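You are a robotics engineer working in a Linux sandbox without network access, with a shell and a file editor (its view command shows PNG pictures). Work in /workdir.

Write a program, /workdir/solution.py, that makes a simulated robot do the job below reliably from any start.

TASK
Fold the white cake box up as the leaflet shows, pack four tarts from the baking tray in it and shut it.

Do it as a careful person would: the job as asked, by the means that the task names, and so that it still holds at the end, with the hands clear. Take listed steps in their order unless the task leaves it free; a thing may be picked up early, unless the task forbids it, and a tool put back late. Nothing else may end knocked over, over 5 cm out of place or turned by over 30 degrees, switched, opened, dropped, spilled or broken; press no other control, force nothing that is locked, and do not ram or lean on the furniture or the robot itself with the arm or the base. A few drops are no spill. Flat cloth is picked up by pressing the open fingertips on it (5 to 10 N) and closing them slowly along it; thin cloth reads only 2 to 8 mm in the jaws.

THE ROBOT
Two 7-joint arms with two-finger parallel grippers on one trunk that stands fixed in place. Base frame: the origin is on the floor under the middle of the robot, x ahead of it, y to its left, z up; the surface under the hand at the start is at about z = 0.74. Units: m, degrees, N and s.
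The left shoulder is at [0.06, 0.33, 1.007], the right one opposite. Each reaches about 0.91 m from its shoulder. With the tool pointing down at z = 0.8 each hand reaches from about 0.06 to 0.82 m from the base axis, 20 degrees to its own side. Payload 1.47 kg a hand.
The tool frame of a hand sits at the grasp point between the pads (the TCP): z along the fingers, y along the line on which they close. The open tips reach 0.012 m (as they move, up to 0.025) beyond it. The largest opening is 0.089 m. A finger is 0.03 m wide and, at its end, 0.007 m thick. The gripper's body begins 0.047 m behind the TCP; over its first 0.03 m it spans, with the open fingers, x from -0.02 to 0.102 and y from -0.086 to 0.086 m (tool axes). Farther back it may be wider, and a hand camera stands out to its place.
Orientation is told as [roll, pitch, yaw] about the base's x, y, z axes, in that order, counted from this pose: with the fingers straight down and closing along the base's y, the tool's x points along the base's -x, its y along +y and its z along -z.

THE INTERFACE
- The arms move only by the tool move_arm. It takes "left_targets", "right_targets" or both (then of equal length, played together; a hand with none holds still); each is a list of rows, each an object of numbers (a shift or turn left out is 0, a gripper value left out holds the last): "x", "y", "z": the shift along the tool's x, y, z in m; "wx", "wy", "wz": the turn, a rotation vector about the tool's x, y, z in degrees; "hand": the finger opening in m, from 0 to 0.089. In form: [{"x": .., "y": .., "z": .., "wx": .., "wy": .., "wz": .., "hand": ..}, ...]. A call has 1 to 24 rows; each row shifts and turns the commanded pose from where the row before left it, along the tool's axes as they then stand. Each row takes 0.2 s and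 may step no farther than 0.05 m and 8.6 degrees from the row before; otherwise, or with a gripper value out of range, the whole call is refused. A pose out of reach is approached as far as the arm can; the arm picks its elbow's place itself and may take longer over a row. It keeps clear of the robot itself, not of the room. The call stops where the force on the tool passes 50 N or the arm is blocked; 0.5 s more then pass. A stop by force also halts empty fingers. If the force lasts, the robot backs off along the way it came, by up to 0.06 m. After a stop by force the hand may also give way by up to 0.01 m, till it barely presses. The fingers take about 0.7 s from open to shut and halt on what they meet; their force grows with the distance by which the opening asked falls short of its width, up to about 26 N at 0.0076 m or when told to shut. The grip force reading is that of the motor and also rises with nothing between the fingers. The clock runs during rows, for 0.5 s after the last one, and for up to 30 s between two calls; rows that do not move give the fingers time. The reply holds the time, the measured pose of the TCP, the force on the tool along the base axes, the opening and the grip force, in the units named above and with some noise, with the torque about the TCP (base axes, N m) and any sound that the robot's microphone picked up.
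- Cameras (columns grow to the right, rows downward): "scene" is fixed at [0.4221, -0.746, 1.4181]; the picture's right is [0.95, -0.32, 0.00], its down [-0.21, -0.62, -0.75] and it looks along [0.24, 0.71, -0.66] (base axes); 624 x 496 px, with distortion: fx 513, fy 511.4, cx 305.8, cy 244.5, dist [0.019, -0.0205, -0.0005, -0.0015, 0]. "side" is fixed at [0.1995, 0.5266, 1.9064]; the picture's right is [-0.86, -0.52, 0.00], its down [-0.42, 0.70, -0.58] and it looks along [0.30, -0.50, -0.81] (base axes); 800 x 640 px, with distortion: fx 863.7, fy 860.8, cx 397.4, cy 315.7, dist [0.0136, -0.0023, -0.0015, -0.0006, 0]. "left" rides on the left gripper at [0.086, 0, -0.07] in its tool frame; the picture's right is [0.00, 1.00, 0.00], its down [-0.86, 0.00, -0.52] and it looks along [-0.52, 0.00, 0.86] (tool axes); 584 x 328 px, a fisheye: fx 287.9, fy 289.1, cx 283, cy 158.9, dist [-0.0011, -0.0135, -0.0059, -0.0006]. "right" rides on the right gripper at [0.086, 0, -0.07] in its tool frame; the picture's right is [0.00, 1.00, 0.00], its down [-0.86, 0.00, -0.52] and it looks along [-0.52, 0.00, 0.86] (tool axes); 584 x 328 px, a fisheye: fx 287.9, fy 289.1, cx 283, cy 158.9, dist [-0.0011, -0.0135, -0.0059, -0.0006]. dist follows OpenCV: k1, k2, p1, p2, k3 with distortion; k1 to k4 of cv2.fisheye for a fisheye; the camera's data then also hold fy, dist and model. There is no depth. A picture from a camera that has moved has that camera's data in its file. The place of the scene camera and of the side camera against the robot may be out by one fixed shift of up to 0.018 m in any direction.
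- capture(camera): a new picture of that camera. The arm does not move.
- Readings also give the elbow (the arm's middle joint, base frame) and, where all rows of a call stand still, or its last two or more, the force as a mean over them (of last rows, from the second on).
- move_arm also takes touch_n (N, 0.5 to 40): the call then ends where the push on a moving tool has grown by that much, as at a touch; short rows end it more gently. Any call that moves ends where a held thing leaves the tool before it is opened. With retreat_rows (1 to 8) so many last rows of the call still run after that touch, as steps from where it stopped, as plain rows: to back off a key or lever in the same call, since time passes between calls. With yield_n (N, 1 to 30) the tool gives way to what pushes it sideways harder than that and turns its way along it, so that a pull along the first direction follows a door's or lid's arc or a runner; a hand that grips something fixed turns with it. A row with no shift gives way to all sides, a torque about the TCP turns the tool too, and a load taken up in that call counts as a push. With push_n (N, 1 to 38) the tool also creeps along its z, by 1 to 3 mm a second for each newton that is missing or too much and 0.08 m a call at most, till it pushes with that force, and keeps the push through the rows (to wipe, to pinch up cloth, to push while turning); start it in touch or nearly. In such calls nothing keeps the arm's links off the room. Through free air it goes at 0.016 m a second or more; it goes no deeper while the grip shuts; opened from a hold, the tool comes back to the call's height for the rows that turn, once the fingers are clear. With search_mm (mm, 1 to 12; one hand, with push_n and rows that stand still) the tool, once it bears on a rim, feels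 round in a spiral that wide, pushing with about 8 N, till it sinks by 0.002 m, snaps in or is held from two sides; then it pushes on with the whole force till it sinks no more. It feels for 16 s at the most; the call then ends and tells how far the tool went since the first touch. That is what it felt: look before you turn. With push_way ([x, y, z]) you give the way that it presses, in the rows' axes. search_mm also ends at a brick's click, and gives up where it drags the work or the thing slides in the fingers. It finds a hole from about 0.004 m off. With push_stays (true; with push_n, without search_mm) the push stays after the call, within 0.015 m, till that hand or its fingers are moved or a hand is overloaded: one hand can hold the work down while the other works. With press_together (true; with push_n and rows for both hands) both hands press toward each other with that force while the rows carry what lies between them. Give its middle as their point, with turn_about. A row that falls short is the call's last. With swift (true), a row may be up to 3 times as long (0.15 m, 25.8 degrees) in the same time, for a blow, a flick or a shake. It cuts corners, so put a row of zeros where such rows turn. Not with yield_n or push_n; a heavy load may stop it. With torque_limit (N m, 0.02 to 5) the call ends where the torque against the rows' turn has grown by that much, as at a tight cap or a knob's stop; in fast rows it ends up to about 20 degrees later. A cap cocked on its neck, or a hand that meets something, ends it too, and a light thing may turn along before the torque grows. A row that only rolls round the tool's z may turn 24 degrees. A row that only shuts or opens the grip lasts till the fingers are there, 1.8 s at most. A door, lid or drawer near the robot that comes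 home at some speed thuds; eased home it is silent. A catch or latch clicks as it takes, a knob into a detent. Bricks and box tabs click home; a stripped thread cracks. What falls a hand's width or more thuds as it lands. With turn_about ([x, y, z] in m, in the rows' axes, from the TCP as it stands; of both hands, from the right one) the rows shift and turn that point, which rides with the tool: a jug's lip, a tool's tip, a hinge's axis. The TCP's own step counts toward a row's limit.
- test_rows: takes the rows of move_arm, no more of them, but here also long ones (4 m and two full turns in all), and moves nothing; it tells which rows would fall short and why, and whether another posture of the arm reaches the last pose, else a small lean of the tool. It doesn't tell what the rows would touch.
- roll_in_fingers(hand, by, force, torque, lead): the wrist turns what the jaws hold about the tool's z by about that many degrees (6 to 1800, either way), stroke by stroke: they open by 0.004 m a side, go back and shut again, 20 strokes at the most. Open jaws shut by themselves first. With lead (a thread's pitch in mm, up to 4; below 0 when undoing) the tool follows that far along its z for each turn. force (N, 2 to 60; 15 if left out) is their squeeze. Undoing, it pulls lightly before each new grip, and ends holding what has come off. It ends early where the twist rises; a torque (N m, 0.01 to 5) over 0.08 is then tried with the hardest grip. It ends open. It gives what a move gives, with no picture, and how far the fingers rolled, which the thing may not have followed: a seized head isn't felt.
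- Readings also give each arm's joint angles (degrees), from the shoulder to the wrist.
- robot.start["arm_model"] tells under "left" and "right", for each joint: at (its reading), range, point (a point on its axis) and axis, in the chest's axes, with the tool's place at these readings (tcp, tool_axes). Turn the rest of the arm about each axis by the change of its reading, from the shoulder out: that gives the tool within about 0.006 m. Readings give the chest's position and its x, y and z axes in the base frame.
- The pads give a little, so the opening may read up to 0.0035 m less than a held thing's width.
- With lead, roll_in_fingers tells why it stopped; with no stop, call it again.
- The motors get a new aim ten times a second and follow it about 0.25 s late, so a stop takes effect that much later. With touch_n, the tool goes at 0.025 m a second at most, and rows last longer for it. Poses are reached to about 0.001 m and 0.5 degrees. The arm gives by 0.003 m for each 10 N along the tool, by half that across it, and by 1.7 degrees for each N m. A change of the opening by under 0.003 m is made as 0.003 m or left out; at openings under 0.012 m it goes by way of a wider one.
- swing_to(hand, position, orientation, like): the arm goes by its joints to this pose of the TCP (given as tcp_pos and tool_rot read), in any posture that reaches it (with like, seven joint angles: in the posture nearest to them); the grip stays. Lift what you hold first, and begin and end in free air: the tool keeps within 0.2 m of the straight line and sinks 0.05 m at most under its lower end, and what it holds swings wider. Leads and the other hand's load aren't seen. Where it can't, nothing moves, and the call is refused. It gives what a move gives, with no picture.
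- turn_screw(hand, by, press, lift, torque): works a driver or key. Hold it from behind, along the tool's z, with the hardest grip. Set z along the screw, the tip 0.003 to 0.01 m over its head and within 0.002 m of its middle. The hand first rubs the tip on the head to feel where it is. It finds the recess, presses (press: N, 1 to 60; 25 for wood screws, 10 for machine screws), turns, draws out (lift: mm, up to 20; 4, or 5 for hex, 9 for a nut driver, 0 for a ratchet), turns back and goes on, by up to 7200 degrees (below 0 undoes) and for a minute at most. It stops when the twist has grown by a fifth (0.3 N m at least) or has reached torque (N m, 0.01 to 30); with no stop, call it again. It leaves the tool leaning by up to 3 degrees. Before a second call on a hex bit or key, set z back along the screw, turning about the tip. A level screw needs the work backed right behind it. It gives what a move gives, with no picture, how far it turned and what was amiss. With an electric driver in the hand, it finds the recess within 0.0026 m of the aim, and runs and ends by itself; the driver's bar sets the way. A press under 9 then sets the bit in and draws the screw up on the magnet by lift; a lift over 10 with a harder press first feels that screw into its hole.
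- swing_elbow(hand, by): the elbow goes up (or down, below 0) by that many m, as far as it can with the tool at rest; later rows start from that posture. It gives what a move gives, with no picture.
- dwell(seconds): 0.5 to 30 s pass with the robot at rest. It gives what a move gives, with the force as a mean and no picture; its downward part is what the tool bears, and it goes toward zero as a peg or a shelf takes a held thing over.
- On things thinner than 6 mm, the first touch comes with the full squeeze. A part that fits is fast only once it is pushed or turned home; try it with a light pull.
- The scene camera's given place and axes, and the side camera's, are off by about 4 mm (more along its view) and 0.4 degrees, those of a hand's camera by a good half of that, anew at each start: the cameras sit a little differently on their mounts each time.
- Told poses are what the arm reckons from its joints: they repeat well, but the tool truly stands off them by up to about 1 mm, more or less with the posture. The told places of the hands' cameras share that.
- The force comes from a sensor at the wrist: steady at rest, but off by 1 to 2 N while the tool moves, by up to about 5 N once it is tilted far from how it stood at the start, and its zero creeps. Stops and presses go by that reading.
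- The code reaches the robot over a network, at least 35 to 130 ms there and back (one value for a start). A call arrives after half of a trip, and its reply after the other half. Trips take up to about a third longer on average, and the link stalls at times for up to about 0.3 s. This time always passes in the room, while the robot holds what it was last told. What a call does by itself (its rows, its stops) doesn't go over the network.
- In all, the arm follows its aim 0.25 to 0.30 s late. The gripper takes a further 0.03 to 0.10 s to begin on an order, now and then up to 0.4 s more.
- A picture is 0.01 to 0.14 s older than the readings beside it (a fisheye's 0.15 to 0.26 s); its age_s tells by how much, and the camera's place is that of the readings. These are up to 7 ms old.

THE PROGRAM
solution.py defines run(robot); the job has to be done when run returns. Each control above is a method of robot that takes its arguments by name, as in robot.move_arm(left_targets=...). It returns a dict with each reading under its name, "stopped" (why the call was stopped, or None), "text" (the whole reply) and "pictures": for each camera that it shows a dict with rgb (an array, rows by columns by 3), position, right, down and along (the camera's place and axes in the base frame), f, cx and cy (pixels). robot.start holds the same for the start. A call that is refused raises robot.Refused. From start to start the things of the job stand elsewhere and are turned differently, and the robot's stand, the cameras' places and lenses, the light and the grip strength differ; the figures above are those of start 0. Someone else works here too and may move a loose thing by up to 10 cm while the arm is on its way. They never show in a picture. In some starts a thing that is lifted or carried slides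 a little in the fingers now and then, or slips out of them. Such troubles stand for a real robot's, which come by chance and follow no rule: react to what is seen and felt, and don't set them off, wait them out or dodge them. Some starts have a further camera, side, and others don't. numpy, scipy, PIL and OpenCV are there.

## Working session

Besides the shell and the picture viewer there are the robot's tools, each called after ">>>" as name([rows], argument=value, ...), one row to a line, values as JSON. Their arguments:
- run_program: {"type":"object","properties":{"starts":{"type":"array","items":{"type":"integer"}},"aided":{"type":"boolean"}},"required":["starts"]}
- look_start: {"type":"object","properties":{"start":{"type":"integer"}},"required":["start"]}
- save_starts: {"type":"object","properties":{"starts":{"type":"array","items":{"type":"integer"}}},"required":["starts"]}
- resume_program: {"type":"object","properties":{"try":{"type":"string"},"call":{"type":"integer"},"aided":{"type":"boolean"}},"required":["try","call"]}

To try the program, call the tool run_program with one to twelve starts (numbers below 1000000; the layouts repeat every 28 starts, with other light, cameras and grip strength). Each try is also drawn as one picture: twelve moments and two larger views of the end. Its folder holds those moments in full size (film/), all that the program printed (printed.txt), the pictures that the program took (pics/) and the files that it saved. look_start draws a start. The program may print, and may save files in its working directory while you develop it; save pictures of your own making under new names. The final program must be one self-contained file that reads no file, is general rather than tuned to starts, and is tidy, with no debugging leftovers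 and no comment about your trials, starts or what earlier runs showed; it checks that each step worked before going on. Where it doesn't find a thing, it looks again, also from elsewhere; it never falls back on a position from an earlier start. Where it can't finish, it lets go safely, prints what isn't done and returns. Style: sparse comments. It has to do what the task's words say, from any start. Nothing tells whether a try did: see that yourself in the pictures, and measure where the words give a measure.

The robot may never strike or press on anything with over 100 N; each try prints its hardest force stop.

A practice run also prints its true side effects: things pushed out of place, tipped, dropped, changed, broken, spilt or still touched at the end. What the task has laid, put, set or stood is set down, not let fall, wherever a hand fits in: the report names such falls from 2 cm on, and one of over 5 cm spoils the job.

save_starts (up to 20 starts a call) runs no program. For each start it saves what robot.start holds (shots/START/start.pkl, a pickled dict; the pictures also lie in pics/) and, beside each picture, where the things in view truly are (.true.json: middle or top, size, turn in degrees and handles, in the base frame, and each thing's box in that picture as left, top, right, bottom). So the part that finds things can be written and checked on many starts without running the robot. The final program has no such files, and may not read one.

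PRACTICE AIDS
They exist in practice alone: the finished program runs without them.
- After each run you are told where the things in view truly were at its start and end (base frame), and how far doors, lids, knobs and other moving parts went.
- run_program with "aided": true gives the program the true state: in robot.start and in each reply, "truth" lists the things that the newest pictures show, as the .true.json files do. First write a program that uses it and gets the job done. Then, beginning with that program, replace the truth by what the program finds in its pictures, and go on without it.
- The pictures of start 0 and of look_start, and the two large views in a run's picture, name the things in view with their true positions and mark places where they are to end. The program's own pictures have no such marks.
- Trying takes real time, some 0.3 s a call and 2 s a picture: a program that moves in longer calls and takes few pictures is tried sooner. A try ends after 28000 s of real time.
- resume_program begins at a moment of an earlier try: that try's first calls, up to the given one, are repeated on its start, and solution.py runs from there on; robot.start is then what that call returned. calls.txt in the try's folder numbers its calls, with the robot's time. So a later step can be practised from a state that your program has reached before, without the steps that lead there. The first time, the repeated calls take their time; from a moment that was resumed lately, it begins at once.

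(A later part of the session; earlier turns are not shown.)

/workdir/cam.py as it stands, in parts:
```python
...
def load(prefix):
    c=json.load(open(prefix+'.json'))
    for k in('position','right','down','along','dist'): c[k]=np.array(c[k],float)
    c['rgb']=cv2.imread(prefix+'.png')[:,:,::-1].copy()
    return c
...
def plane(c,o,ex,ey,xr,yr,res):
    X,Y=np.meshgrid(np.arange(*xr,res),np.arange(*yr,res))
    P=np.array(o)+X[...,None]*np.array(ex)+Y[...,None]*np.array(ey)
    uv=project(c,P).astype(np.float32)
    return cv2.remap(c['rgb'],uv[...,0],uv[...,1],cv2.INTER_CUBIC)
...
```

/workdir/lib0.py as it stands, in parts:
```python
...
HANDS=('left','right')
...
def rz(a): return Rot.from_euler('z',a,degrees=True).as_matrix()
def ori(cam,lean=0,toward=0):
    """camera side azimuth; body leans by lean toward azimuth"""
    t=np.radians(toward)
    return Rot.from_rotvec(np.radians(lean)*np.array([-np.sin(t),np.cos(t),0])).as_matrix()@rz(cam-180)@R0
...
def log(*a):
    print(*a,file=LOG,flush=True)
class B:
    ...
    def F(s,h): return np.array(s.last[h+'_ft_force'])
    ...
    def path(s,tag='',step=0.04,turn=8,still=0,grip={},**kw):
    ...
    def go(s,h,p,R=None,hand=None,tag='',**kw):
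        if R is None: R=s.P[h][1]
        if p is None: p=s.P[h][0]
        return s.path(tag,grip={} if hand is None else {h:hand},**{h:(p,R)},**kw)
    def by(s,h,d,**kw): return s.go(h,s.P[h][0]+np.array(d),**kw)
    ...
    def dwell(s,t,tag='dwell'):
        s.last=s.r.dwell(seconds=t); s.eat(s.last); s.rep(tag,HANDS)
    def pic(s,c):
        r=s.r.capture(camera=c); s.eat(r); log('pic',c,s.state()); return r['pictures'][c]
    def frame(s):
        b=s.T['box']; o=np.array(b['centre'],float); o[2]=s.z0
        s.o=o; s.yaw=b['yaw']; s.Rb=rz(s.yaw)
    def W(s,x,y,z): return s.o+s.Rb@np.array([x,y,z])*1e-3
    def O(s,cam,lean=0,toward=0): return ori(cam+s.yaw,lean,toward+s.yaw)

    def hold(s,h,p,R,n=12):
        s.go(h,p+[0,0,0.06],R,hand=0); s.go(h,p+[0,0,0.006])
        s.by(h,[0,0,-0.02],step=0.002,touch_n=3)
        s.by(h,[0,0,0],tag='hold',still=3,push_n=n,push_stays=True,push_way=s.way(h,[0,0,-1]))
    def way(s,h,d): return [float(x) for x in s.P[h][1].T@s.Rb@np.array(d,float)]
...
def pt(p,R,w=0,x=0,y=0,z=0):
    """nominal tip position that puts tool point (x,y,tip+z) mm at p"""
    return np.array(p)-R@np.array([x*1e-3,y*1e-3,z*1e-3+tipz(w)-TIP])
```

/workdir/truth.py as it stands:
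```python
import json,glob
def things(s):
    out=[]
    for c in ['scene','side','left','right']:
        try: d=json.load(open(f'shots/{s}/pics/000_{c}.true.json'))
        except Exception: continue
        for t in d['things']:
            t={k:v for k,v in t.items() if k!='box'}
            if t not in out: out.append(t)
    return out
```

>>> resume_program(try="004_start3", call=67, aided=true)

```text
start 3: the program ran to its end; ended at 142 s after 19 calls; force stops 0; side effects: tart box is still touched; picture: runs/008_start3/film.png
truly, at the start (base frame, m): white cake box middle [0.623, -0.069, 0.745], turned -179.0 degrees; tart middle [0.56, 0.241, 0.761], turned -6.0 degrees; white cake box inside top [0.623, -0.07, 0.747], turned -179.0 degrees; tart middle [0.658, 0.322, 0.761], turned 114.0 degrees; tart middle [0.569, 0.331, 0.761], turned 34.0 degrees; tart middle [0.649, 0.232, 0.761], turned 74.0 degrees; white cake box right side middle [0.52, -0.071, 0.745], turned to 0.0 degrees (shut 90.0, open 0.0); white cake box right front ear middle [0.518, 0.04, 0.745], turned to -0.0 degrees (shut 90.0, open 0.0); white cake box right back ear middle [0.522, -0.178, 0.745], turned to 0.0 degrees (shut 90.0, open 0.0); baking tray middle [0.609, 0.281, 0.748], turned -6.0 degrees; white cake box front wall middle [0.621, 0.04, 0.745], turned to -0.0 degrees (shut 90.0, open 0.0); white cake box wall top middle [0.621, 0.065, 0.745], turned to -0.0 degrees (shut 90.0, open 0.0); white cake box inner wall middle [0.62, 0.089, 0.745], turned to 0.0 degrees (shut 90.0, open 0.0); white cake box back wall middle [0.625, -0.177, 0.745], turned to -0.0 degrees (shut 90.0, open 0.0); white cake box right lid wing middle [0.534, -0.284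, 0.745], turned to 0.0 degrees (shut 90.0, open 0.0); white cake box left side middle [0.726, -0.067, 0.745], turned to 0.0 degrees (shut 90.0, open 0.0)
truly, at the end (base frame, m): white cake box middle [0.55, -0.069, 0.745], turned -176.0 degrees; tart middle [0.56, 0.241, 0.761], turned -6.0 degrees; white cake box inside top [0.55, -0.07, 0.747], turned -176.0 degrees; tart middle [0.658, 0.322, 0.761], turned 114.0 degrees; tart middle [0.569, 0.331, 0.761], turned 34.0 degrees; tart middle [0.649, 0.232, 0.761], turned 74.0 degrees; white cake box right side middle [0.447, -0.075, 0.746], turned to 0.0 degrees (shut 90.0, open 0.0); white cake box left side middle [0.653, -0.062, 0.746], turned to 0.0 degrees (shut 90.0, open 0.0); white cake box right back ear middle [0.455, -0.183, 0.746], turned to 0.0 degrees (shut 90.0, open 0.0); white cake box front wall middle [0.543, 0.04, 0.746], turned to 0.1 degrees (shut 90.0, open 0.0); white cake box back wall middle [0.557, -0.177, 0.745], turned to 0.0 degrees (shut 90.0, open 0.0); white cake box wall top middle [0.542, 0.064, 0.746], turned to -0.0 degrees (shut 90.0, open 0.0); white cake box left front ear middle [0.646, 0.048, 0.746], turned to 0.0 degrees (shut 90.0, open 0.0); white cake box left back ear middle [0.66, -0.169, 0.746], turned to 0.0 degrees (shut 90.0, open 0.0); white cake box inner wall middle [0.54, 0.089, 0.746], turned to -0.0 degrees (shut 90.0, open 0.0); white cake box right front ear middle [0.44, 0.035, 0.746], turned to 0.0 degrees (shut 90.0, open 0.0)
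truly, parts that move: white cake box right side turns from 90 (shut) to 0 (open) degrees: 0 at the start, 0 to 12.1 on the way, 0 at the end; white cake box right front ear turns from 90 (shut) to 0 (open) degrees: -0 at the start, -0 to -0 on the way, 0 at the end; white cake box right back ear turns from 90 (shut) to 0 (open) degrees: 0 at the start, 0 to 0 on the way, 0 at the end; white cake box front wall turns from 90 (shut) to 0 (open) degrees: -0 at the start, -0 to 0.1 on the way, 0.1 at the end; white cake box wall top turns from 90 (shut) to 0 (open) degrees: -0 at the start, -0 to -0 on the way, -0 at the end; white cake box inner wall turns from 90 (shut) to 0 (open) degrees: 0 at the start, 0 to 0 on the way, -0 at the end; white cake box back wall turns from 90 (shut) to 0 (open) degrees: -0 at the start, -0 to -0 on the way, 0 at the end; white cake box right lid wing turns from 90 (shut) to 0 (open) degrees: 0 at the start, 0 to 0 on the way, 0 at the end
```

```bash
/workdir/L
```

```text
/workdir/runs/008_start3 23:30:42 calls 86
pic scene box(540,-66,746,-177,t0) 
 t=110 L(-9.9,0.2,7.4) F(-0.3,0.8,0.3) box(0,0,1,0,t0)  TOUCH
hold t=112 L(-12.6,1.9,6.9) F(10.0,-6.5,28.5) box(-2,2,1,0,t0) 
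table t=116 L(-11.3,0.2,6.9) F(9.3,-5.9,28.3) R(107.9,35.1,1.0) F(0.0,0.2,0.3) box(-1,0,1,0,t0)  TOUCH
push t=118 L(-12.8,0.5,7.1) F(6.6,-4.1,26.4) R(101.4,34.9,0.5) F(6.2,1.2,3.5) box(-2,0,1,0,t0) 
lift6 t=120 L(-14.1,0.6,6.9) F(4.6,-2.4,26.3) R(99.4,35.8,1.8) F(6.2,1.2,-0.6) box(-4,0,1,0,t0) rs=1.6
lift10 t=121 L(-15.2,0.7,7.0) F(3.5,-2.8,26.9) R(97.3,36.1,4.8) F(6.3,1.1,-1.4) box(-6,1,1,0,t0) rs=5.3
lift15 t=123 L(-15.6,0.7,7.0) F(2.7,-2.5,26.7) R(96.7,36.3,6.7) F(7.7,1.7,-2.1) box(-6,1,1,0,t0) rs=8.2
lift20 t=124 L(-16.3,0.8,6.9) F(1.5,-2.1,26.1) R(95.4,36.7,9.8) F(7.3,1.5,-2.7) box(-7,1,1,1,t0) rs=12.1
lift25 t=126 L(-17.2,0.6,7.1) F(0.6,-1.8,26.9) R(85.6,34.9,16.9) F(-0.3,0.0,0.2) box(-8,0,1,1,t0) 
off t=126 L(-17.2,0.6,7.1) F(0.7,-2.1,27.0) R(105.7,34.8,17.5) F(-0.4,0.1,-0.1) box(-8,0,1,1,t0) 
dwell t=130 L(-17.2,0.6,7.1) F(0.8,-2.2,27.4) R(106.2,34.6,17.2) F(-0.4,-0.1,0.3) box(-8,0,1,1,t0) 
dwell t=141 L(-17.3,0.7,7.1) F(0.6,-2.0,27.4) R(106.2,34.6,17.2) F(-0.5,0.2,0.2) box(-8,1,1,1,t0) 
084_scene.png 085_scene.png 
```

```bash
cd /workdir; cat > e.py <<'E'
def run(robot):
    b=B(robot); b.z0=0.744; b.pic('scene'); b.frame()
    w=0.06
    b.go('right',b.W(130,60,60),b.O(90,0,0),hand=w)
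    b.hold('left',b.W(-15,-5,3+5),b.O(-90,20,-90),n=35)
    b.frame()
    R=b.O(90,3,0)
    sg=np.sign(R[:,1]@b.Rb[:,0])
    P=lambda x,z: pt(b.W(x,30,z),R,w,y=sg*w*500)
    b.go('right',P(132,30),R,hand=w,still=3)
    b.go('right',P(128,5),R)
    b.by('right',[0,0,-0.02],step=0.002,touch_n=3,tag='table')
    b.by('right',[0,0,-0.001],still=8,push_n=12,push_way=b.way('right',[-1,0,0]),tag='push')
    ang=lambda: b.T['right side']['now']
    for i in range(9):
        m=np.radians(ang()+4);d=0.006
        b.by('right',b.Rb@[-np.sin(m)*d,0,np.cos(m)*d],step=0.0015,push_n=14,push_way=b.way('right',[-np.cos(m),0,-np.sin(m)]),tag='lift')
        if np.linalg.norm(b.F('right'))<1.5 or ang()>45: break
    b.by('right',b.Rb@[0.025,0,0],tag='off')
    b.dwell(3);b.dwell(10)
    b.by('right',[0,0,0.03])
E
cat lib0.py e.py > solution.py
```

```text
(no output)
```

>>> resume_program(try="004_start3", call=67, aided=true)

```text
start 3: the program ran to its end; ended at 146 s after 21 calls; force stops 0; side effects: tart box is still touched; picture: runs/009_start3/film.png
truly, at the start (base frame, m): white cake box middle [0.623, -0.069, 0.745], turned -179.0 degrees; tart middle [0.56, 0.241, 0.761], turned -6.0 degrees; white cake box inside top [0.623, -0.07, 0.747], turned -179.0 degrees; tart middle [0.658, 0.322, 0.761], turned 114.0 degrees; tart middle [0.569, 0.331, 0.761], turned 34.0 degrees; tart middle [0.649, 0.232, 0.761], turned 74.0 degrees; white cake box right side middle [0.52, -0.071, 0.745], turned to 0.0 degrees (shut 90.0, open 0.0); white cake box right front ear middle [0.518, 0.04, 0.745], turned to -0.0 degrees (shut 90.0, open 0.0); white cake box right back ear middle [0.522, -0.178, 0.745], turned to 0.0 degrees (shut 90.0, open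 0.0); baking tray middle [0.609, 0.281, 0.748], turned -6.0 degrees; white cake box front wall middle [0.621, 0.04, 0.745], turned to -0.0 degrees (shut 90.0, open 0.0); white cake box wall top middle [0.621, 0.065, 0.745], turned to -0.0 degrees (shut 90.0, open 0.0); white cake box inner wall middle [0.62, 0.089, 0.745], turned to 0.0 degrees (shut 90.0, open 0.0); white cake box back wall middle [0.625, -0.177, 0.745], turned to -0.0 degrees (shut 90.0, open 0.0); white cake box right lid wing middle [0.534, -0.284, 0.745], turned to 0.0 degrees (shut 90.0, open 0.0); white cake box left side middle [0.726, -0.067, 0.745], turned to 0.0 degrees (shut 90.0, open 0.0)
truly, at the end (base frame, m): white cake box middle [0.554, -0.069, 0.745], turned -176.0 degrees; tart middle [0.56, 0.241, 0.761], turned -6.0 degrees; white cake box inside top [0.555, -0.07, 0.747], turned -176.0 degrees; tart middle [0.658, 0.322, 0.761], turned 114.0 degrees; tart middle [0.569, 0.331, 0.761], turned 34.0 degrees; tart middle [0.649, 0.232, 0.761], turned 74.0 degrees; white cake box right side middle [0.453, -0.077, 0.752], turned to 18.6 degrees (shut 90.0, open 0.0); white cake box left side middle [0.657, -0.061, 0.746], turned to 0.0 degrees (shut 90.0, open 0.0); white cake box front wall middle [0.546, 0.039, 0.746], turned to 0.1 degrees (shut 90.0, open 0.0); white cake box right back ear middle [0.461, -0.184, 0.752], turned to 0.0 degrees (shut 90.0, open 0.0); white cake box wall top middle [0.544, 0.064, 0.746], turned to -0.0 degrees (shut 90.0, open 0.0); white cake box back wall middle [0.563, -0.177, 0.745], turned to 0.0 degrees (shut 90.0, open 0.0); white cake box left front ear middle [0.649, 0.049, 0.746], turned to 0.0 degrees (shut 90.0, open 0.0); white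 cake box inner wall middle [0.542, 0.088, 0.746], turned to -0.0 degrees (shut 90.0, open 0.0); white cake box right front ear middle [0.444, 0.033, 0.752], turned to 0.0 degrees (shut 90.0, open 0.0); white cake box left back ear middle [0.665, -0.168, 0.746], turned to 0.1 degrees (shut 90.0, open 0.0)
truly, parts that move: white cake box right side turns from 90 (shut) to 0 (open) degrees: 0 at the start, 0 to 45.9 on the way, 18.6 at the end; white cake box right front ear turns from 90 (shut) to 0 (open) degrees: -0 at the start, -0 to -0 on the way, 0 at the end; white cake box right back ear turns from 90 (shut) to 0 (open) degrees: 0 at the start, 0 to 0 on the way, 0 at the end; white cake box front wall turns from 90 (shut) to 0 (open) degrees: -0 at the start, -0 to 0.1 on the way, 0.1 at the end; white cake box wall top turns from 90 (shut) to 0 (open) degrees: -0 at the start, -0 to -0 on the way, -0 at the end; white cake box inner wall turns from 90 (shut) to 0 (open) degrees: 0 at the start, 0 to 0 on the way, -0 at the end; white cake box back wall turns from 90 (shut) to 0 (open) degrees: -0 at the start, -0 to -0 on the way, 0 at the end; white cake box right lid wing turns from 90 (shut) to 0 (open) degrees: 0 at the start, 0 to 0 on the way, 0 at the end
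```

```bash
/workdir/L
```

```text
/workdir/runs/009_start3 23:33:00 calls 88
pic scene box(540,-66,746,-177,t0) 
 t=110 L(-15.4,-5.6,7.6) F(-0.2,0.8,0.2) box(0,0,1,0,t0)  TOUCH
hold t=112 L(-18.9,-3.6,6.7) F(10.4,-7.3,32.4) box(-3,2,1,0,t0) 
table t=116 L(-16.3,-5.6,6.7) F(10.5,-6.6,34.5) R(98.7,30.8,-2.0) F(-0.1,0.1,0.3) box(0,0,1,0,t0)  TOUCH
push t=118 L(-19.4,-5.5,6.9) F(6.2,-5.3,33.5) R(89.3,31.0,-3.0) F(11.3,3.1,8.3) box(-4,0,1,0,t0) 
lift t=120 L(-21.5,-5.1,6.9) F(4.7,-4.6,34.4) R(87.7,32.0,-2.2) F(0.8,0.5,1.4) box(-7,0,1,1,t0) rs=0.6 stopped in row 4 (right hand): the held thing left the tool; the commanded pose is now the measured one
lift t=121 L(-22.5,-5.0,7.1) F(2.2,-3.5,32.6) R(85.1,32.8,-1.0) F(11.0,2.4,0.0) box(-8,1,1,1,t0) rs=3.5
lift t=123 L(-24.2,-5.2,7.0) F(-0.1,-2.8,32.9) R(81.8,33.5,4.4) F(11.0,3.3,-1.6) box(-10,1,1,1,t0) rs=10.5
lift t=125 L(-24.7,-5.0,6.9) F(-0.4,-3.3,34.1) R(79.7,33.4,8.3) F(13.7,2.8,-1.4) box(-11,2,1,1,t0) rs=16
lift t=126 L(-25.1,-5.0,6.9) F(-0.8,-3.1,33.7) R(76.5,33.5,15.2) F(13.7,4.2,1.4) box(-11,2,1,1,t0) rs=26.1
lift t=128 L(-25.2,-5.0,6.9) F(-1.2,-3.0,33.7) R(71.4,33.5,21.6) F(13.5,4.5,3.7) box(-11,2,1,1,t0) rs=36.7
lift t=130 L(-25.2,-5.0,6.9) F(-1.3,-3.0,33.7) R(66.6,33.2,26.5) F(12.9,5.2,6.3) box(-12,1,1,1,t0) rs=45.9
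off t=131 L(-25.2,-5.0,6.9) F(-1.0,-3.0,33.8) R(83.5,30.8,28.7) F(-0.4,0.0,0.1) box(-12,2,1,1,t0) rs=18.6
dwell t=134 L(-25.3,-4.9,6.9) F(-0.9,-3.2,34.2) R(83.9,30.9,28.2) F(-0.4,0.1,0.1) box(-12,2,1,1,t0) rs=18.6
dwell t=145 L(-25.2,-4.8,6.9) F(-1.0,-2.9,34.0) R(83.8,30.9,28.3) F(-0.2,0.0,0.2) box(-11,2,1,1,t0) rs=18.6
084_scene.png 085_scene.png 
```

```bash
cd /workdir; cat > e.py <<'E'
def run(robot):
    b=B(robot); b.z0=0.744; b.pic('scene'); b.frame()
    b.by('left',[0,0,0.02])
    b.hold('left',b.W(-40,0,3+5),b.O(-90,20,-90),n=30)
    b.frame()
    R=b.O(90,35,0)
    sg=np.sign(R[:,1]@b.Rb[:,0])
    P=lambda x,z: pt(b.W(x,25,z),R,0,y=-sg*6)
    b.go('right',P(135,40),R,hand=0,still=3)
    b.go('right',P(130,9),R)
    b.go('right',P(115,9),R,step=0.004,tag='under')
    A=lambda a,r=35: P(81.6+r*np.cos(np.radians(a))+1.4*np.sin(np.radians(a)),1.4+r*np.sin(np.radians(a))-1.4*np.cos(np.radians(a)))
    a0=15
    for a in (70,90,110,125,140,155):
        b.path('fold%d'%a,right=[(A(t),R) for t in np.arange(a0,a+1,5)])
        a0=a-55
        b.path('back',right=[(A(t),R) for t in np.arange(a,a0-1,-5)])
    b.dwell(20)
    b.pic('scene');b.pic('side')
    b.by('right',[0,0,0.03])
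E
cat lib0.py e.py > solution.py
```

```text
(no output)
```

>>> resume_program(try="009_start3", call=88, aided=true)

```text
start 3: the program ran to its end; ended at 220 s after 25 calls; force stops 0; side effects: tart box is still touched; picture: runs/010_start3/film.png
truly, at the start (base frame, m): white cake box middle [0.623, -0.069, 0.745], turned -179.0 degrees; tart middle [0.56, 0.241, 0.761], turned -6.0 degrees; white cake box inside top [0.623, -0.07, 0.747], turned -179.0 degrees; tart middle [0.658, 0.322, 0.761], turned 114.0 degrees; tart middle [0.569, 0.331, 0.761], turned 34.0 degrees; tart middle [0.649, 0.232, 0.761], turned 74.0 degrees; white cake box right side middle [0.52, -0.071, 0.745], turned to 0.0 degrees (shut 90.0, open 0.0); white cake box right front ear middle [0.518, 0.04, 0.745], turned to -0.0 degrees (shut 90.0, open 0.0); white cake box right back ear middle [0.522, -0.178, 0.745], turned to 0.0 degrees (shut 90.0, open 0.0); baking tray middle [0.609, 0.281, 0.748], turned -6.0 degrees; white cake box front wall middle [0.621, 0.04, 0.745], turned to -0.0 degrees (shut 90.0, open 0.0); white cake box wall top middle [0.621, 0.065, 0.745], turned to -0.0 degrees (shut 90.0, open 0.0); white cake box inner wall middle [0.62, 0.089, 0.745], turned to 0.0 degrees (shut 90.0, open 0.0); white cake box back wall middle [0.625, -0.177, 0.745], turned to -0.0 degrees (shut 90.0, open 0.0); white cake box right lid wing middle [0.534, -0.284, 0.745], turned to 0.0 degrees (shut 90.0, open 0.0); white cake box left side middle [0.726, -0.067, 0.745], turned to 0.0 degrees (shut 90.0, open 0.0)
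truly, at the end (base frame, m): white cake box middle [0.561, -0.073, 0.745], turned -175.0 degrees; tart middle [0.56, 0.241, 0.761], turned -6.0 degrees; white cake box inside top [0.561, -0.075, 0.747], turned -175.0 degrees; tart middle [0.658, 0.322, 0.761], turned 114.0 degrees; tart middle [0.569, 0.331, 0.761], turned 34.0 degrees; tart middle [0.649, 0.232, 0.761], turned 74.0 degrees; white cake box right side middle [0.474, -0.081, 0.767], turned to 76.1 degrees (shut 90.0, open 0.0); white cake box left side middle [0.663, -0.065, 0.746], turned to 0.0 degrees (shut 90.0, open 0.0); white cake box right back ear middle [0.482, -0.188, 0.766], turned to -4.6 degrees (shut 90.0, open 0.0); white cake box front wall middle [0.551, 0.034, 0.746], turned to 0.0 degrees (shut 90.0, open 0.0); white cake box back wall middle [0.57, -0.181, 0.745], turned to 0.0 degrees (shut 90.0, open 0.0); white cake box left front ear middle [0.654, 0.045, 0.746], turned to 0.0 degrees (shut 90.0, open 0.0); white cake box wall top middle [0.549, 0.059, 0.746], turned to -0.0 degrees (shut 90.0, open 0.0); white cake box left back ear middle [0.672, -0.172, 0.746], turned to 0.0 degrees (shut 90.0, open 0.0); white cake box right front ear middle [0.463, 0.029, 0.766], turned to -4.6 degrees (shut 90.0, open 0.0); white cake box inner wall middle [0.547, 0.084, 0.746], turned to -0.0 degrees (shut 90.0, open 0.0)
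truly, parts that move: white cake box right side turns from 90 (shut) to 0 (open) degrees: 0 at the start, 0 to 141.5 on the way, 76.1 at the end; white cake box right front ear turns from 90 (shut) to 0 (open) degrees: -0 at the start, -12.9 to -0 on the way, -4.6 at the end; white cake box right back ear turns from 90 (shut) to 0 (open) degrees: 0 at the start, -12.9 to 0 on the way, -4.6 at the end; white cake box front wall turns from 90 (shut) to 0 (open) degrees: -0 at the start, -0 to 0.1 on the way, 0 at the end; white cake box wall top turns from 90 (shut) to 0 (open) degrees: -0 at the start, -0 to -0 on the way, -0 at the end; white cake box inner wall turns from 90 (shut) to 0 (open) degrees: 0 at the start, 0 to 0 on the way, -0 at the end; white cake box back wall turns from 90 (shut) to 0 (open) degrees: -0 at the start, -0 to -0 on the way, 0 at the end; white cake box right lid wing turns from 90 (shut) to 0 (open) degrees: 0 at the start, 0 to 0 on the way, 0 at the end
```

```bash
/workdir/L
```

```text
/workdir/runs/010_start3 23:36:49 calls 113
pic scene box(554,-69,745,-176,t0) rs=18.6
 t=151 L(-32.8,0.6,7.1) F(1.3,-0.4,3.9) box(1,1,1,1,t0) rs=18.6 TOUCH
hold t=152 L(-35.7,2.5,6.8) F(9.6,-6.6,29.2) box(-2,3,1,0,t0) rs=18.6
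under t=158 L(-35.9,0.4,6.9) F(6.4,-4.5,28.6) R(121.9,26.0,4.3) F(5.4,1.8,2.1) box(-2,0,1,1,t0) rs=18.3
fold70 t=161 L(-36.9,0.8,6.9) F(4.8,-2.9,28.4) R(101.4,26.2,28.4) F(5.5,1.5,0.3) box(-3,1,1,1,t0) rs=61.4
back t=164 L(-36.9,0.8,6.9) F(5.0,-3.1,28.9) R(120.5,25.3,5.3) F(1.7,1.6,2.2) box(-3,1,1,1,t0) rs=20.3
fold90 t=168 L(-37.1,0.9,6.9) F(3.7,-2.4,28.4) R(88.9,25.0,32.7) F(4.8,1.8,0.9) box(-3,1,1,1,t0) rs=80.9
back t=171 L(-37.2,1.0,6.9) F(3.7,-2.3,28.3) R(115.2,25.1,16.5) F(-0.1,1.4,0.6) box(-3,1,1,1,t0) rs=39.5
fold110 t=175 L(-37.4,1.0,6.9) F(4.7,-3.0,30.2) R(75.5,24.8,31.7) F(4.0,1.2,3.2) box(-3,1,1,1,t0) rs=101.5
back t=178 L(-37.9,0.9,6.7) F(4.4,-3.0,29.8) R(107.4,25.8,25.1) F(-0.0,1.4,0.5) box(-4,1,1,1,t0) rs=51.6
fold125 t=182 L(-38.0,0.9,6.7) F(3.7,-2.5,29.2) R(66.7,24.6,28.7) F(3.0,1.9,4.5) box(-4,1,1,1,t0) rs=116.4
back t=185 L(-38.1,0.9,6.7) F(3.7,-2.4,29.2) R(98.8,25.0,29.5) F(0.2,1.3,0.8) box(-4,1,1,1,t0) rs=65.3
fold140 t=188 L(-38.2,1.0,6.7) F(3.5,-2.2,29.3) R(59.7,24.6,23.4) F(2.3,0.8,4.8) box(-4,1,1,1,t0) rs=131.8
back t=192 L(-38.3,1.0,6.7) F(3.2,-2.1,28.6) R(90.5,25.4,32.1) F(0.4,1.5,0.8) box(-4,1,1,1,t0) rs=78.5
fold155 t=195 L(-38.3,1.1,6.7) F(3.0,-2.0,28.7) R(56.0,24.4,19.0) F(7.8,3.0,15.2) box(-4,1,1,1,t0) rbe=-12.9 rfe=-12.9 rs=141.5
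back t=198 L(-38.4,1.1,6.7) F(3.5,-2.5,29.3) R(81.1,25.5,32.1) F(0.5,1.5,0.6) box(-4,1,1,1,t0) rbe=-4.6 rfe=-4.6 rs=92.6
dwell t=219 L(-38.5,1.1,7.1) F(2.6,-2.0,28.7) R(81.0,25.3,32.0) F(0.5,1.5,0.6) box(-5,1,1,1,t0) rbe=-4.6 rfe=-4.6 rs=92.2
pic scene box(-5,1,1,1,t0) rbe=-4.6 rfe=-4.6 rs=92.2
pic side box(-5,1,1,1,t0) rbe=-4.6 rfe=-4.6 rs=92.2
112_scene.png 140_scene.png 141_side.png 
```

```bash
cd /workdir; python3 -c "
from cam import *
from truth import *
import pickle
ims=[]
for s in range(28):
    st=pickle.load(open(f'shots/{s}/start.pkl','rb'))
    z=[t for t in things(s) if t['name']=='white cake box'][0]['foot_top_z'][0]
    res=0.004
    a=plane(st['pictures']['left'],[0,0,z],[0,-1,0],[-1,0,0],(-0.5,0),(-1.0,-0.1),res)
    b=plane(st['pictures']['right'],[0,0,z],[0,-1,0],[-1,0,0],(0,0.64),(-1.0,-0.1),res)
    im=np.ascontiguousarray(np.hstack([a,b]))
    for x in (0.3,0.5,0.8): cv2.line(im,(0,int((1-x)/res)),(400,int((1-x)/res)),(255,0,0),1)
    cv2.putText(im,str(s),(5,15),0,0.6,(255,255,0),2)
    ims.append(im)
    print(s,st['left_tcp_pos'],st['left_tool_rot'],st['right_tcp_pos'],st['right_tool_rot'],st['left_joint angles'][0::2],st['right_joint angles'][0::2]) if s<8 else 0
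cv2.imwrite('v/a.jpg',np.vstack([np.hstack(ims[i*7:i*7+7]) for i in range(4)])[:,:,::-1])
"
```

```text
0 [0.4279, 0.1759, 1.019] [0.0, 0.0, 0.0] [0.4364, -0.1527, 0.9997] [-0.1, 0.1, 0.0] [73.2, -43.6, -15.6, -143.6] [66.7, -37.9, -9.6, -146.8]
1 [0.426, 0.1817, 1.0179] [0.0, 0.0, -0.1] [0.3679, -0.1329, 1.0733] [0.2, -0.1, -0.2] [73.3, -43.9, -16.6, -143.4] [58.6, -20.8, -8.3, -139.2]
2 [0.4689, 0.2552, 0.9903] [0.0, 0.0, 0.0] [0.4276, -0.1771, 1.015] [0.1, -0.1, 0.2] [91.9, -66.5, -35.1, -140.5] [66.4, -38.3, -13.0, -146.2]
3 [0.4454, 0.2953, 1.0314] [-0.1, 0.1, 0.1] [0.4604, -0.0445, 1.0247] [0.0, 0.0, 0.0] [90.8, -58.7, -42.4, -136.4] [28.8, 6.9, -0.3, -144.3]
4 [0.4675, 0.2588, 0.9685] [0.2, 0.0, -0.1] [0.436, -0.1561, 1.0599] [0.1, 0.0, -0.2] [90.9, -68.2, -35.7, -141.0] [65.4, -35.3, -9.3, -146.8]
5 [0.4443, 0.1297, 1.0358] [0.0, 0.0, 0.0] [0.4286, -0.1745, 1.0275] [0.0, 0.0, 0.0] [47.1, -18.1, -3.0, -149.9] [66.1, -37.5, -12.3, -146.2]
6 [0.4059, 0.2224, 1.0626] [0.0, 0.0, 0.1] [0.4309, -0.1688, 1.0238] [0.0, 0.0, 0.0] [70.3, -40.3, -20.3, -142.9] [66.3, -37.5, -11.7, -146.4]
7 [0.4171, 0.2, 1.0125] [0.0, 0.0, 0.0] [0.3734, -0.1166, 1.0763] [0.0, 0.2, -0.3] [72.0, -43.7, -19.3, -142.7] [53.4, -15.8, -5.3, -140.4]
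```

View /workdir/v/a.jpg

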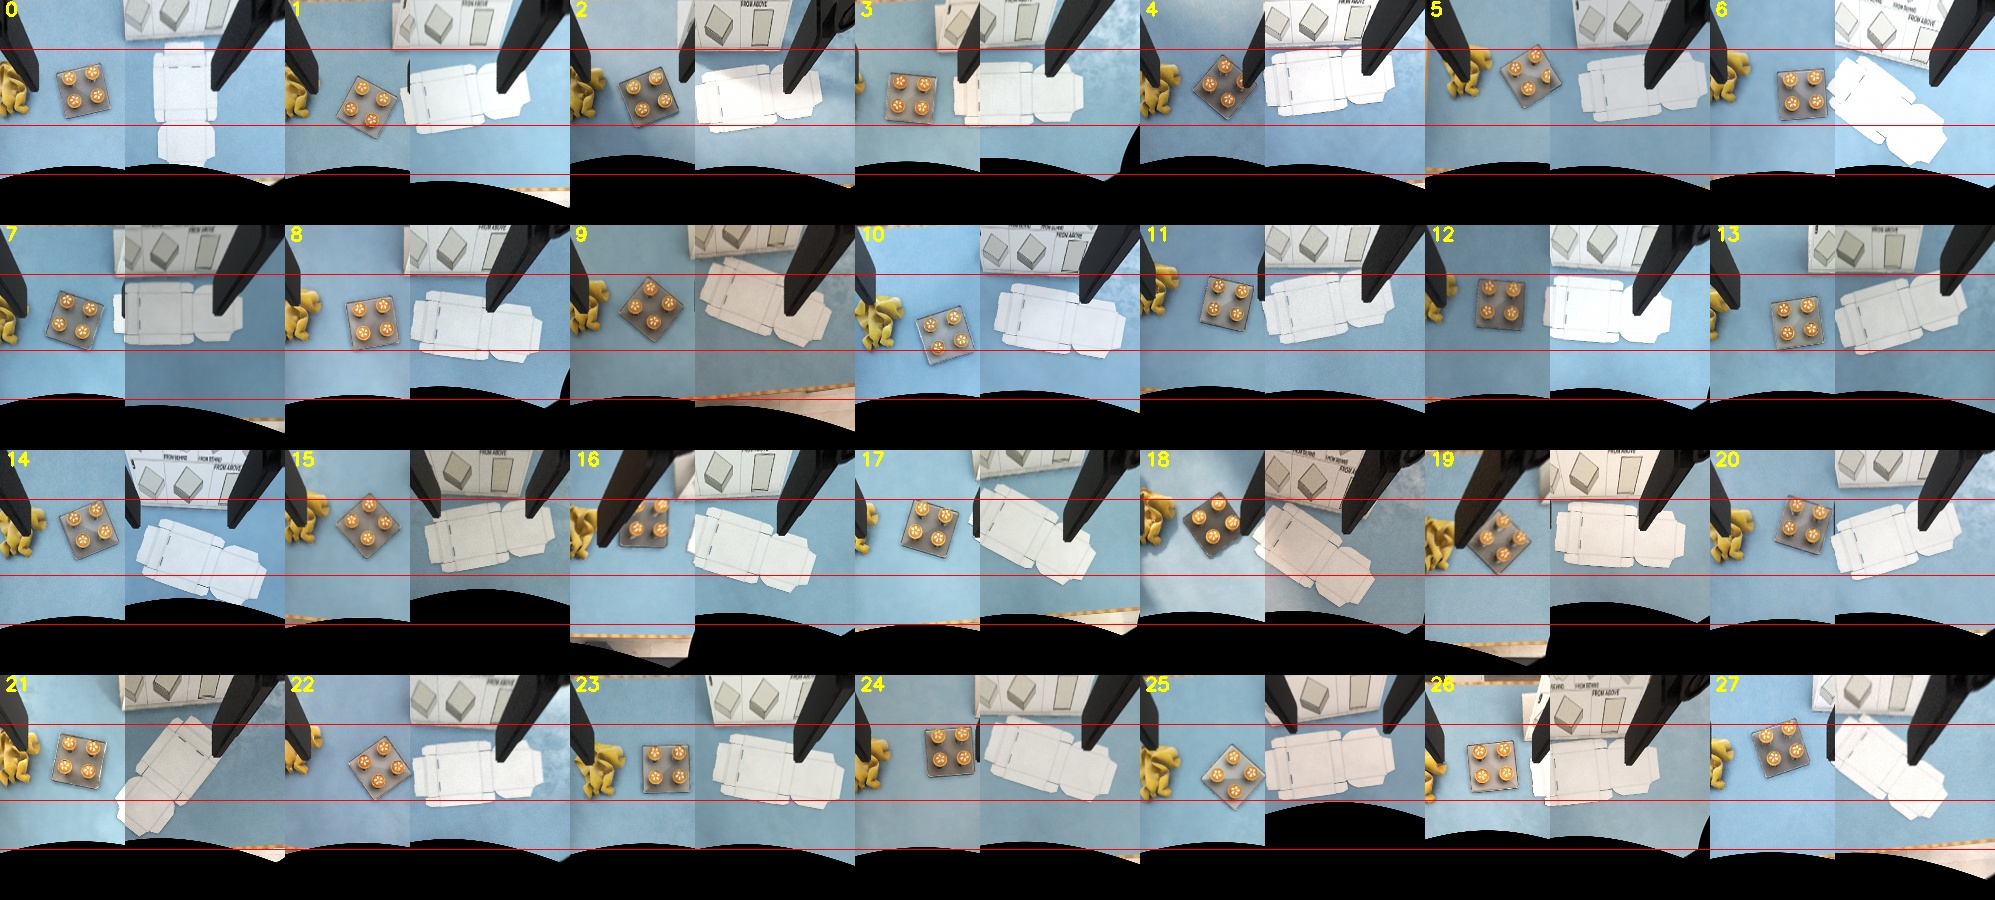

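```bash
cd /workdir; cat > e.py <<'E'
def run(robot):
    b=B(robot); b.z0=0.744; b.frame()
    b.path('cams',left=[([0.45,0.2,0.95],ori(180)),([0.45,0.2,0.95],ori(270)),([0.45,0.2,0.9],ori(360))],
       right=[([0.45,-0.2,0.95],ori(180)),([0.45,-0.2,0.95],ori(90)),([0.45,-0.2,0.9],ori(0))],grip={'left':0,'right':0})
    b.go('right',b.W(0,65,8),ori(0))
    b.by('right',[0,0,0],still=6,push_n=4,tag='push')
    b.by('right',[-0.06,-0.0,0],step=0.006,push_n=4,tag='drag slow')
    b.by('right',[-0.06,-0.0,0],step=0.015,push_n=4,tag='drag fast')
    b.by('right',[0,-0.06,0],step=0.01,push_n=10,tag='drag 10')
    b.by('right',[0,0,0.03])
    for n,ya,yb,turn in ((4,-60,270,-25),(10,-60,270,25),(4,0,210,-25),(4,-160,310,25)):
        b.frame();log(n,ya,yb)
        RL,RR=ori(0,15,100),ori(0)
        b.path('',left=(b.W(0,ya,25),RL),right=(b.W(0,yb,25),RR))
        b.path('',left=(b.W(0,ya,9),RL),right=(b.W(0,yb,7),RR))
        b.path('push',left=b.P['left'],right=b.P['right'],still=6,push_n=n)
        c=(b.P['left'][0]+b.P['right'][0])/2
        b.path('turn',push_n=n,**{h:[(c+rz(a)@(b.P[h][0]-c),b.P[h][1]) for a in np.linspace(0,turn,13)[1:]] for h in HANDS})
        b.path('',**{h:(b.P[h][0]+[0,0,0.025],b.P[h][1]) for h in HANDS})
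    b.frame()
    b.go('left',[0.4,0.2,0.9])
    b.go('right',b.W(105,120,30))
    b.go('right',b.W(105,120,7))
    b.by('right',[0,0,0],still=6,push_n=3,tag='push ear')
    b.by('right',[0,-0.06,0],step=0.008,push_n=3,tag='tow')
    b.by('right',[0,0,0.03])
    b.frame()
    b.go('right',b.W(0,65,30),hand=0.089,still=3)
    b.go('right',b.W(0,65,-6))
    b.by('right',[0,0,0],still=6,push_n=6,tag='push open')
    b.go('right',b.P['right'][0]+[0.1,0,0],ori(-15),step=0.008,push_n=6,tag='both')
    b.go('right',b.P['right'][0]+[-0.1,0,0],ori(-45),step=0.008,push_n=6,tag='both')
    b.by('right',[0,0,0.03])
E
cat lib0.py e.py > solution.py
```

```text
(no output)
```

>>> run_program(starts=[3], aided=true)

```text
start 3: the program ran to its end; ended at 77 s after 40 calls; force stops 0; side effects: none; picture: runs/011_start3/film.png
truly, at the start (base frame, m): white cake box middle [0.623, -0.069, 0.745], turned -179.0 degrees; tart middle [0.56, 0.241, 0.761], turned -6.0 degrees; white cake box inside top [0.623, -0.07, 0.747], turned -179.0 degrees; tart middle [0.658, 0.322, 0.761], turned 114.0 degrees; tart middle [0.569, 0.331, 0.761], turned 34.0 degrees; tart middle [0.649, 0.232, 0.761], turned 74.0 degrees; white cake box right side middle [0.52, -0.071, 0.745], turned to 0.0 degrees (shut 90.0, open 0.0); white cake box right front ear middle [0.518, 0.04, 0.745], turned to -0.0 degrees (shut 90.0, open 0.0); white cake box right back ear middle [0.522, -0.178, 0.745], turned to 0.0 degrees (shut 90.0, open 0.0); baking tray middle [0.609, 0.281, 0.748], turned -6.0 degrees; white cake box front wall middle [0.621, 0.04, 0.745], turned to -0.0 degrees (shut 90.0, open 0.0); white cake box wall top middle [0.621, 0.065, 0.745], turned to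 -0.0 degrees (shut 90.0, open 0.0); white cake box inner wall middle [0.62, 0.089, 0.745], turned to 0.0 degrees (shut 90.0, open 0.0); white cake box back wall middle [0.625, -0.177, 0.745], turned to -0.0 degrees (shut 90.0, open 0.0); white cake box right lid wing middle [0.534, -0.284, 0.745], turned to 0.0 degrees (shut 90.0, open 0.0); white cake box left side middle [0.726, -0.067, 0.745], turned to 0.0 degrees (shut 90.0, open 0.0)
truly, at the end (base frame, m): white cake box middle [0.554, -0.134, 0.746], turned 180.0 degrees; tart middle [0.56, 0.241, 0.761], turned -6.0 degrees; white cake box inside top [0.554, -0.136, 0.747], turned 180.0 degrees; tart middle [0.658, 0.322, 0.761], turned 114.0 degrees; tart middle [0.569, 0.331, 0.761], turned 34.0 degrees; tart middle [0.649, 0.232, 0.761], turned 74.0 degrees; white cake box back wall middle [0.554, -0.242, 0.745], turned to -0.0 degrees (shut 90.0, open 0.0); white cake box right back ear middle [0.451, -0.242, 0.746], turned to 0.0 degrees (shut 90.0, open 0.0); white cake box right side middle [0.451, -0.134, 0.746], turned to 0.0 degrees (shut 90.0, open 0.0); white cake box left back ear middle [0.657, -0.242, 0.746], turned to 0.1 degrees (shut 90.0, open 0.0); white cake box left side middle [0.658, -0.134, 0.746], turned to 0.0 degrees (shut 90.0, open 0.0); white cake box lid middle [0.554, -0.345, 0.745], turned to 0.0 degrees (shut 90.0, open 0.0); white cake box right lid wing middle [0.461, -0.348, 0.746], turned to 0.0 degrees (shut 90.0, open 0.0); white cake box left lid wing middle [0.648, -0.348, 0.746], turned to 0.1 degrees (shut 90.0, open 0.0); white cake box front wall middle [0.555, -0.026, 0.746], turned to 0.0 degrees (shut 90.0, open 0.0); white cake box right front ear middle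 [0.452, -0.024, 0.746], turned to 0.0 degrees (shut 90.0, open 0.0)
truly, parts that move: white cake box right side turns from 90 (shut) to 0 (open) degrees: 0 at the start, 0 to 0.1 on the way, 0 at the end; white cake box right front ear turns from 90 (shut) to 0 (open) degrees: -0 at the start, -0 to -0 on the way, 0 at the end; white cake box right back ear turns from 90 (shut) to 0 (open) degrees: 0 at the start, 0 to 0 on the way, 0 at the end; white cake box front wall turns from 90 (shut) to 0 (open) degrees: -0 at the start, -0 to -0 on the way, 0 at the end; white cake box wall top turns from 90 (shut) to 0 (open) degrees: -0 at the start, -0 to -0 on the way, -0 at the end; white cake box inner wall turns from 90 (shut) to 0 (open) degrees: 0 at the start, 0 to 0 on the way, 0 at the end; white cake box back wall turns from 90 (shut) to 0 (open) degrees: -0 at the start, -0 to -0 on the way, -0 at the end; white cake box right lid wing turns from 90 (shut) to 0 (open) degrees: 0 at the start, 0 to 0.1 on the way, 0 at the end
```

```bash
/workdir/L
```

```text
/workdir/runs/011_start3 23:41:57 calls 40
cams t=7 L(168.5,-271.9,155.2) F(0.1,-0.0,0.2) R(175.1,127.9,155.6) F(0.1,-0.0,0.3) box(0,0,1,0,t0) 
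push t=12 R(0.2,64.6,1.9) F(0.9,-0.7,3.4) box(0,-1,1,0,t0) 
drag slow t=14 R(58.8,64.0,1.8) F(-1.6,0.3,3.4) box(44,-2,1,0,t0) 
drag fast t=16 R(119.2,63.8,2.1) F(-1.1,0.7,7.7) box(76,-3,1,-1,t0) 
drag 10 t=18 R(120.4,119.6,1.8) F(0.2,-4.3,9.4) box(78,41,1,1,t0) 
4 -60 270
push t=25 L(-1.0,-57.9,3.3) F(0.9,-2.2,3.9) R(0.6,273.5,1.8) F(1.1,-0.2,4.1) box(0,0,2,0,t0) 
turn t=28 L(-70.9,-43.2,4.1) F(0.8,-0.6,1.4) R(69.7,258.9,2.0) F(-1.8,1.5,3.7) box(-21,6,2,-13,t0) 
10 -60 270
push t=34 L(-2.2,-57.3,2.9) F(2.4,-2.8,8.3) R(0.7,269.7,1.7) F(2.7,0.5,9.8) box(-1,0,1,0,t0) 
turn t=37 L(61.4,-42.4,3.2) F(-4.4,-1.7,9.3) R(-68.0,255.0,1.7) F(4.5,1.2,9.6) box(26,4,1,16,t0) 
4 0 210
push t=42 L(6.5,1.0,3.1) F(0.1,0.1,4.2) R(0.1,209.3,2.0) F(0.6,0.1,2.5) box(-1,1,1,0,t0) 
turn t=45 L(-37.1,7.5,3.2) F(2.0,-0.6,3.1) R(43.9,201.5,1.8) F(-2.0,1.2,4.0) box(-17,5,1,-8,t0) 
4 -160 310
push t=51 L(-1.1,-159.0,3.5) F(1.8,-0.7,3.9) R(-0.0,308.9,1.8) F(1.4,-0.5,4.4) box(0,0,2,1,t0) 
turn t=54 L(97.0,-137.0,3.5) F(-1.5,-0.0,3.3) R(-98.0,287.1,2.0) F(1.7,0.2,2.9) box(27,4,1,17,t0) 
push ear t=62 R(103.4,119.2,2.0) F(1.4,-0.2,4.1) box(0,0,2,0,t0) 
tow t=64 R(118.4,177.3,2.0) F(-0.5,-1.1,2.0) box(7,20,2,1,t0) 
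push open t=70 R(-0.5,65.7,-10.3) F(2.8,-0.0,6.4) box(0,0,1,0,t0) 
both t=73 R(-96.8,90.5,-10.0) F(2.6,-1.2,6.5) box(-79,19,1,-6,t0) 
both t=76 R(-3.6,66.4,-10.8) F(-2.7,1.4,5.9) box(-30,0,1,-15,t0) 
```

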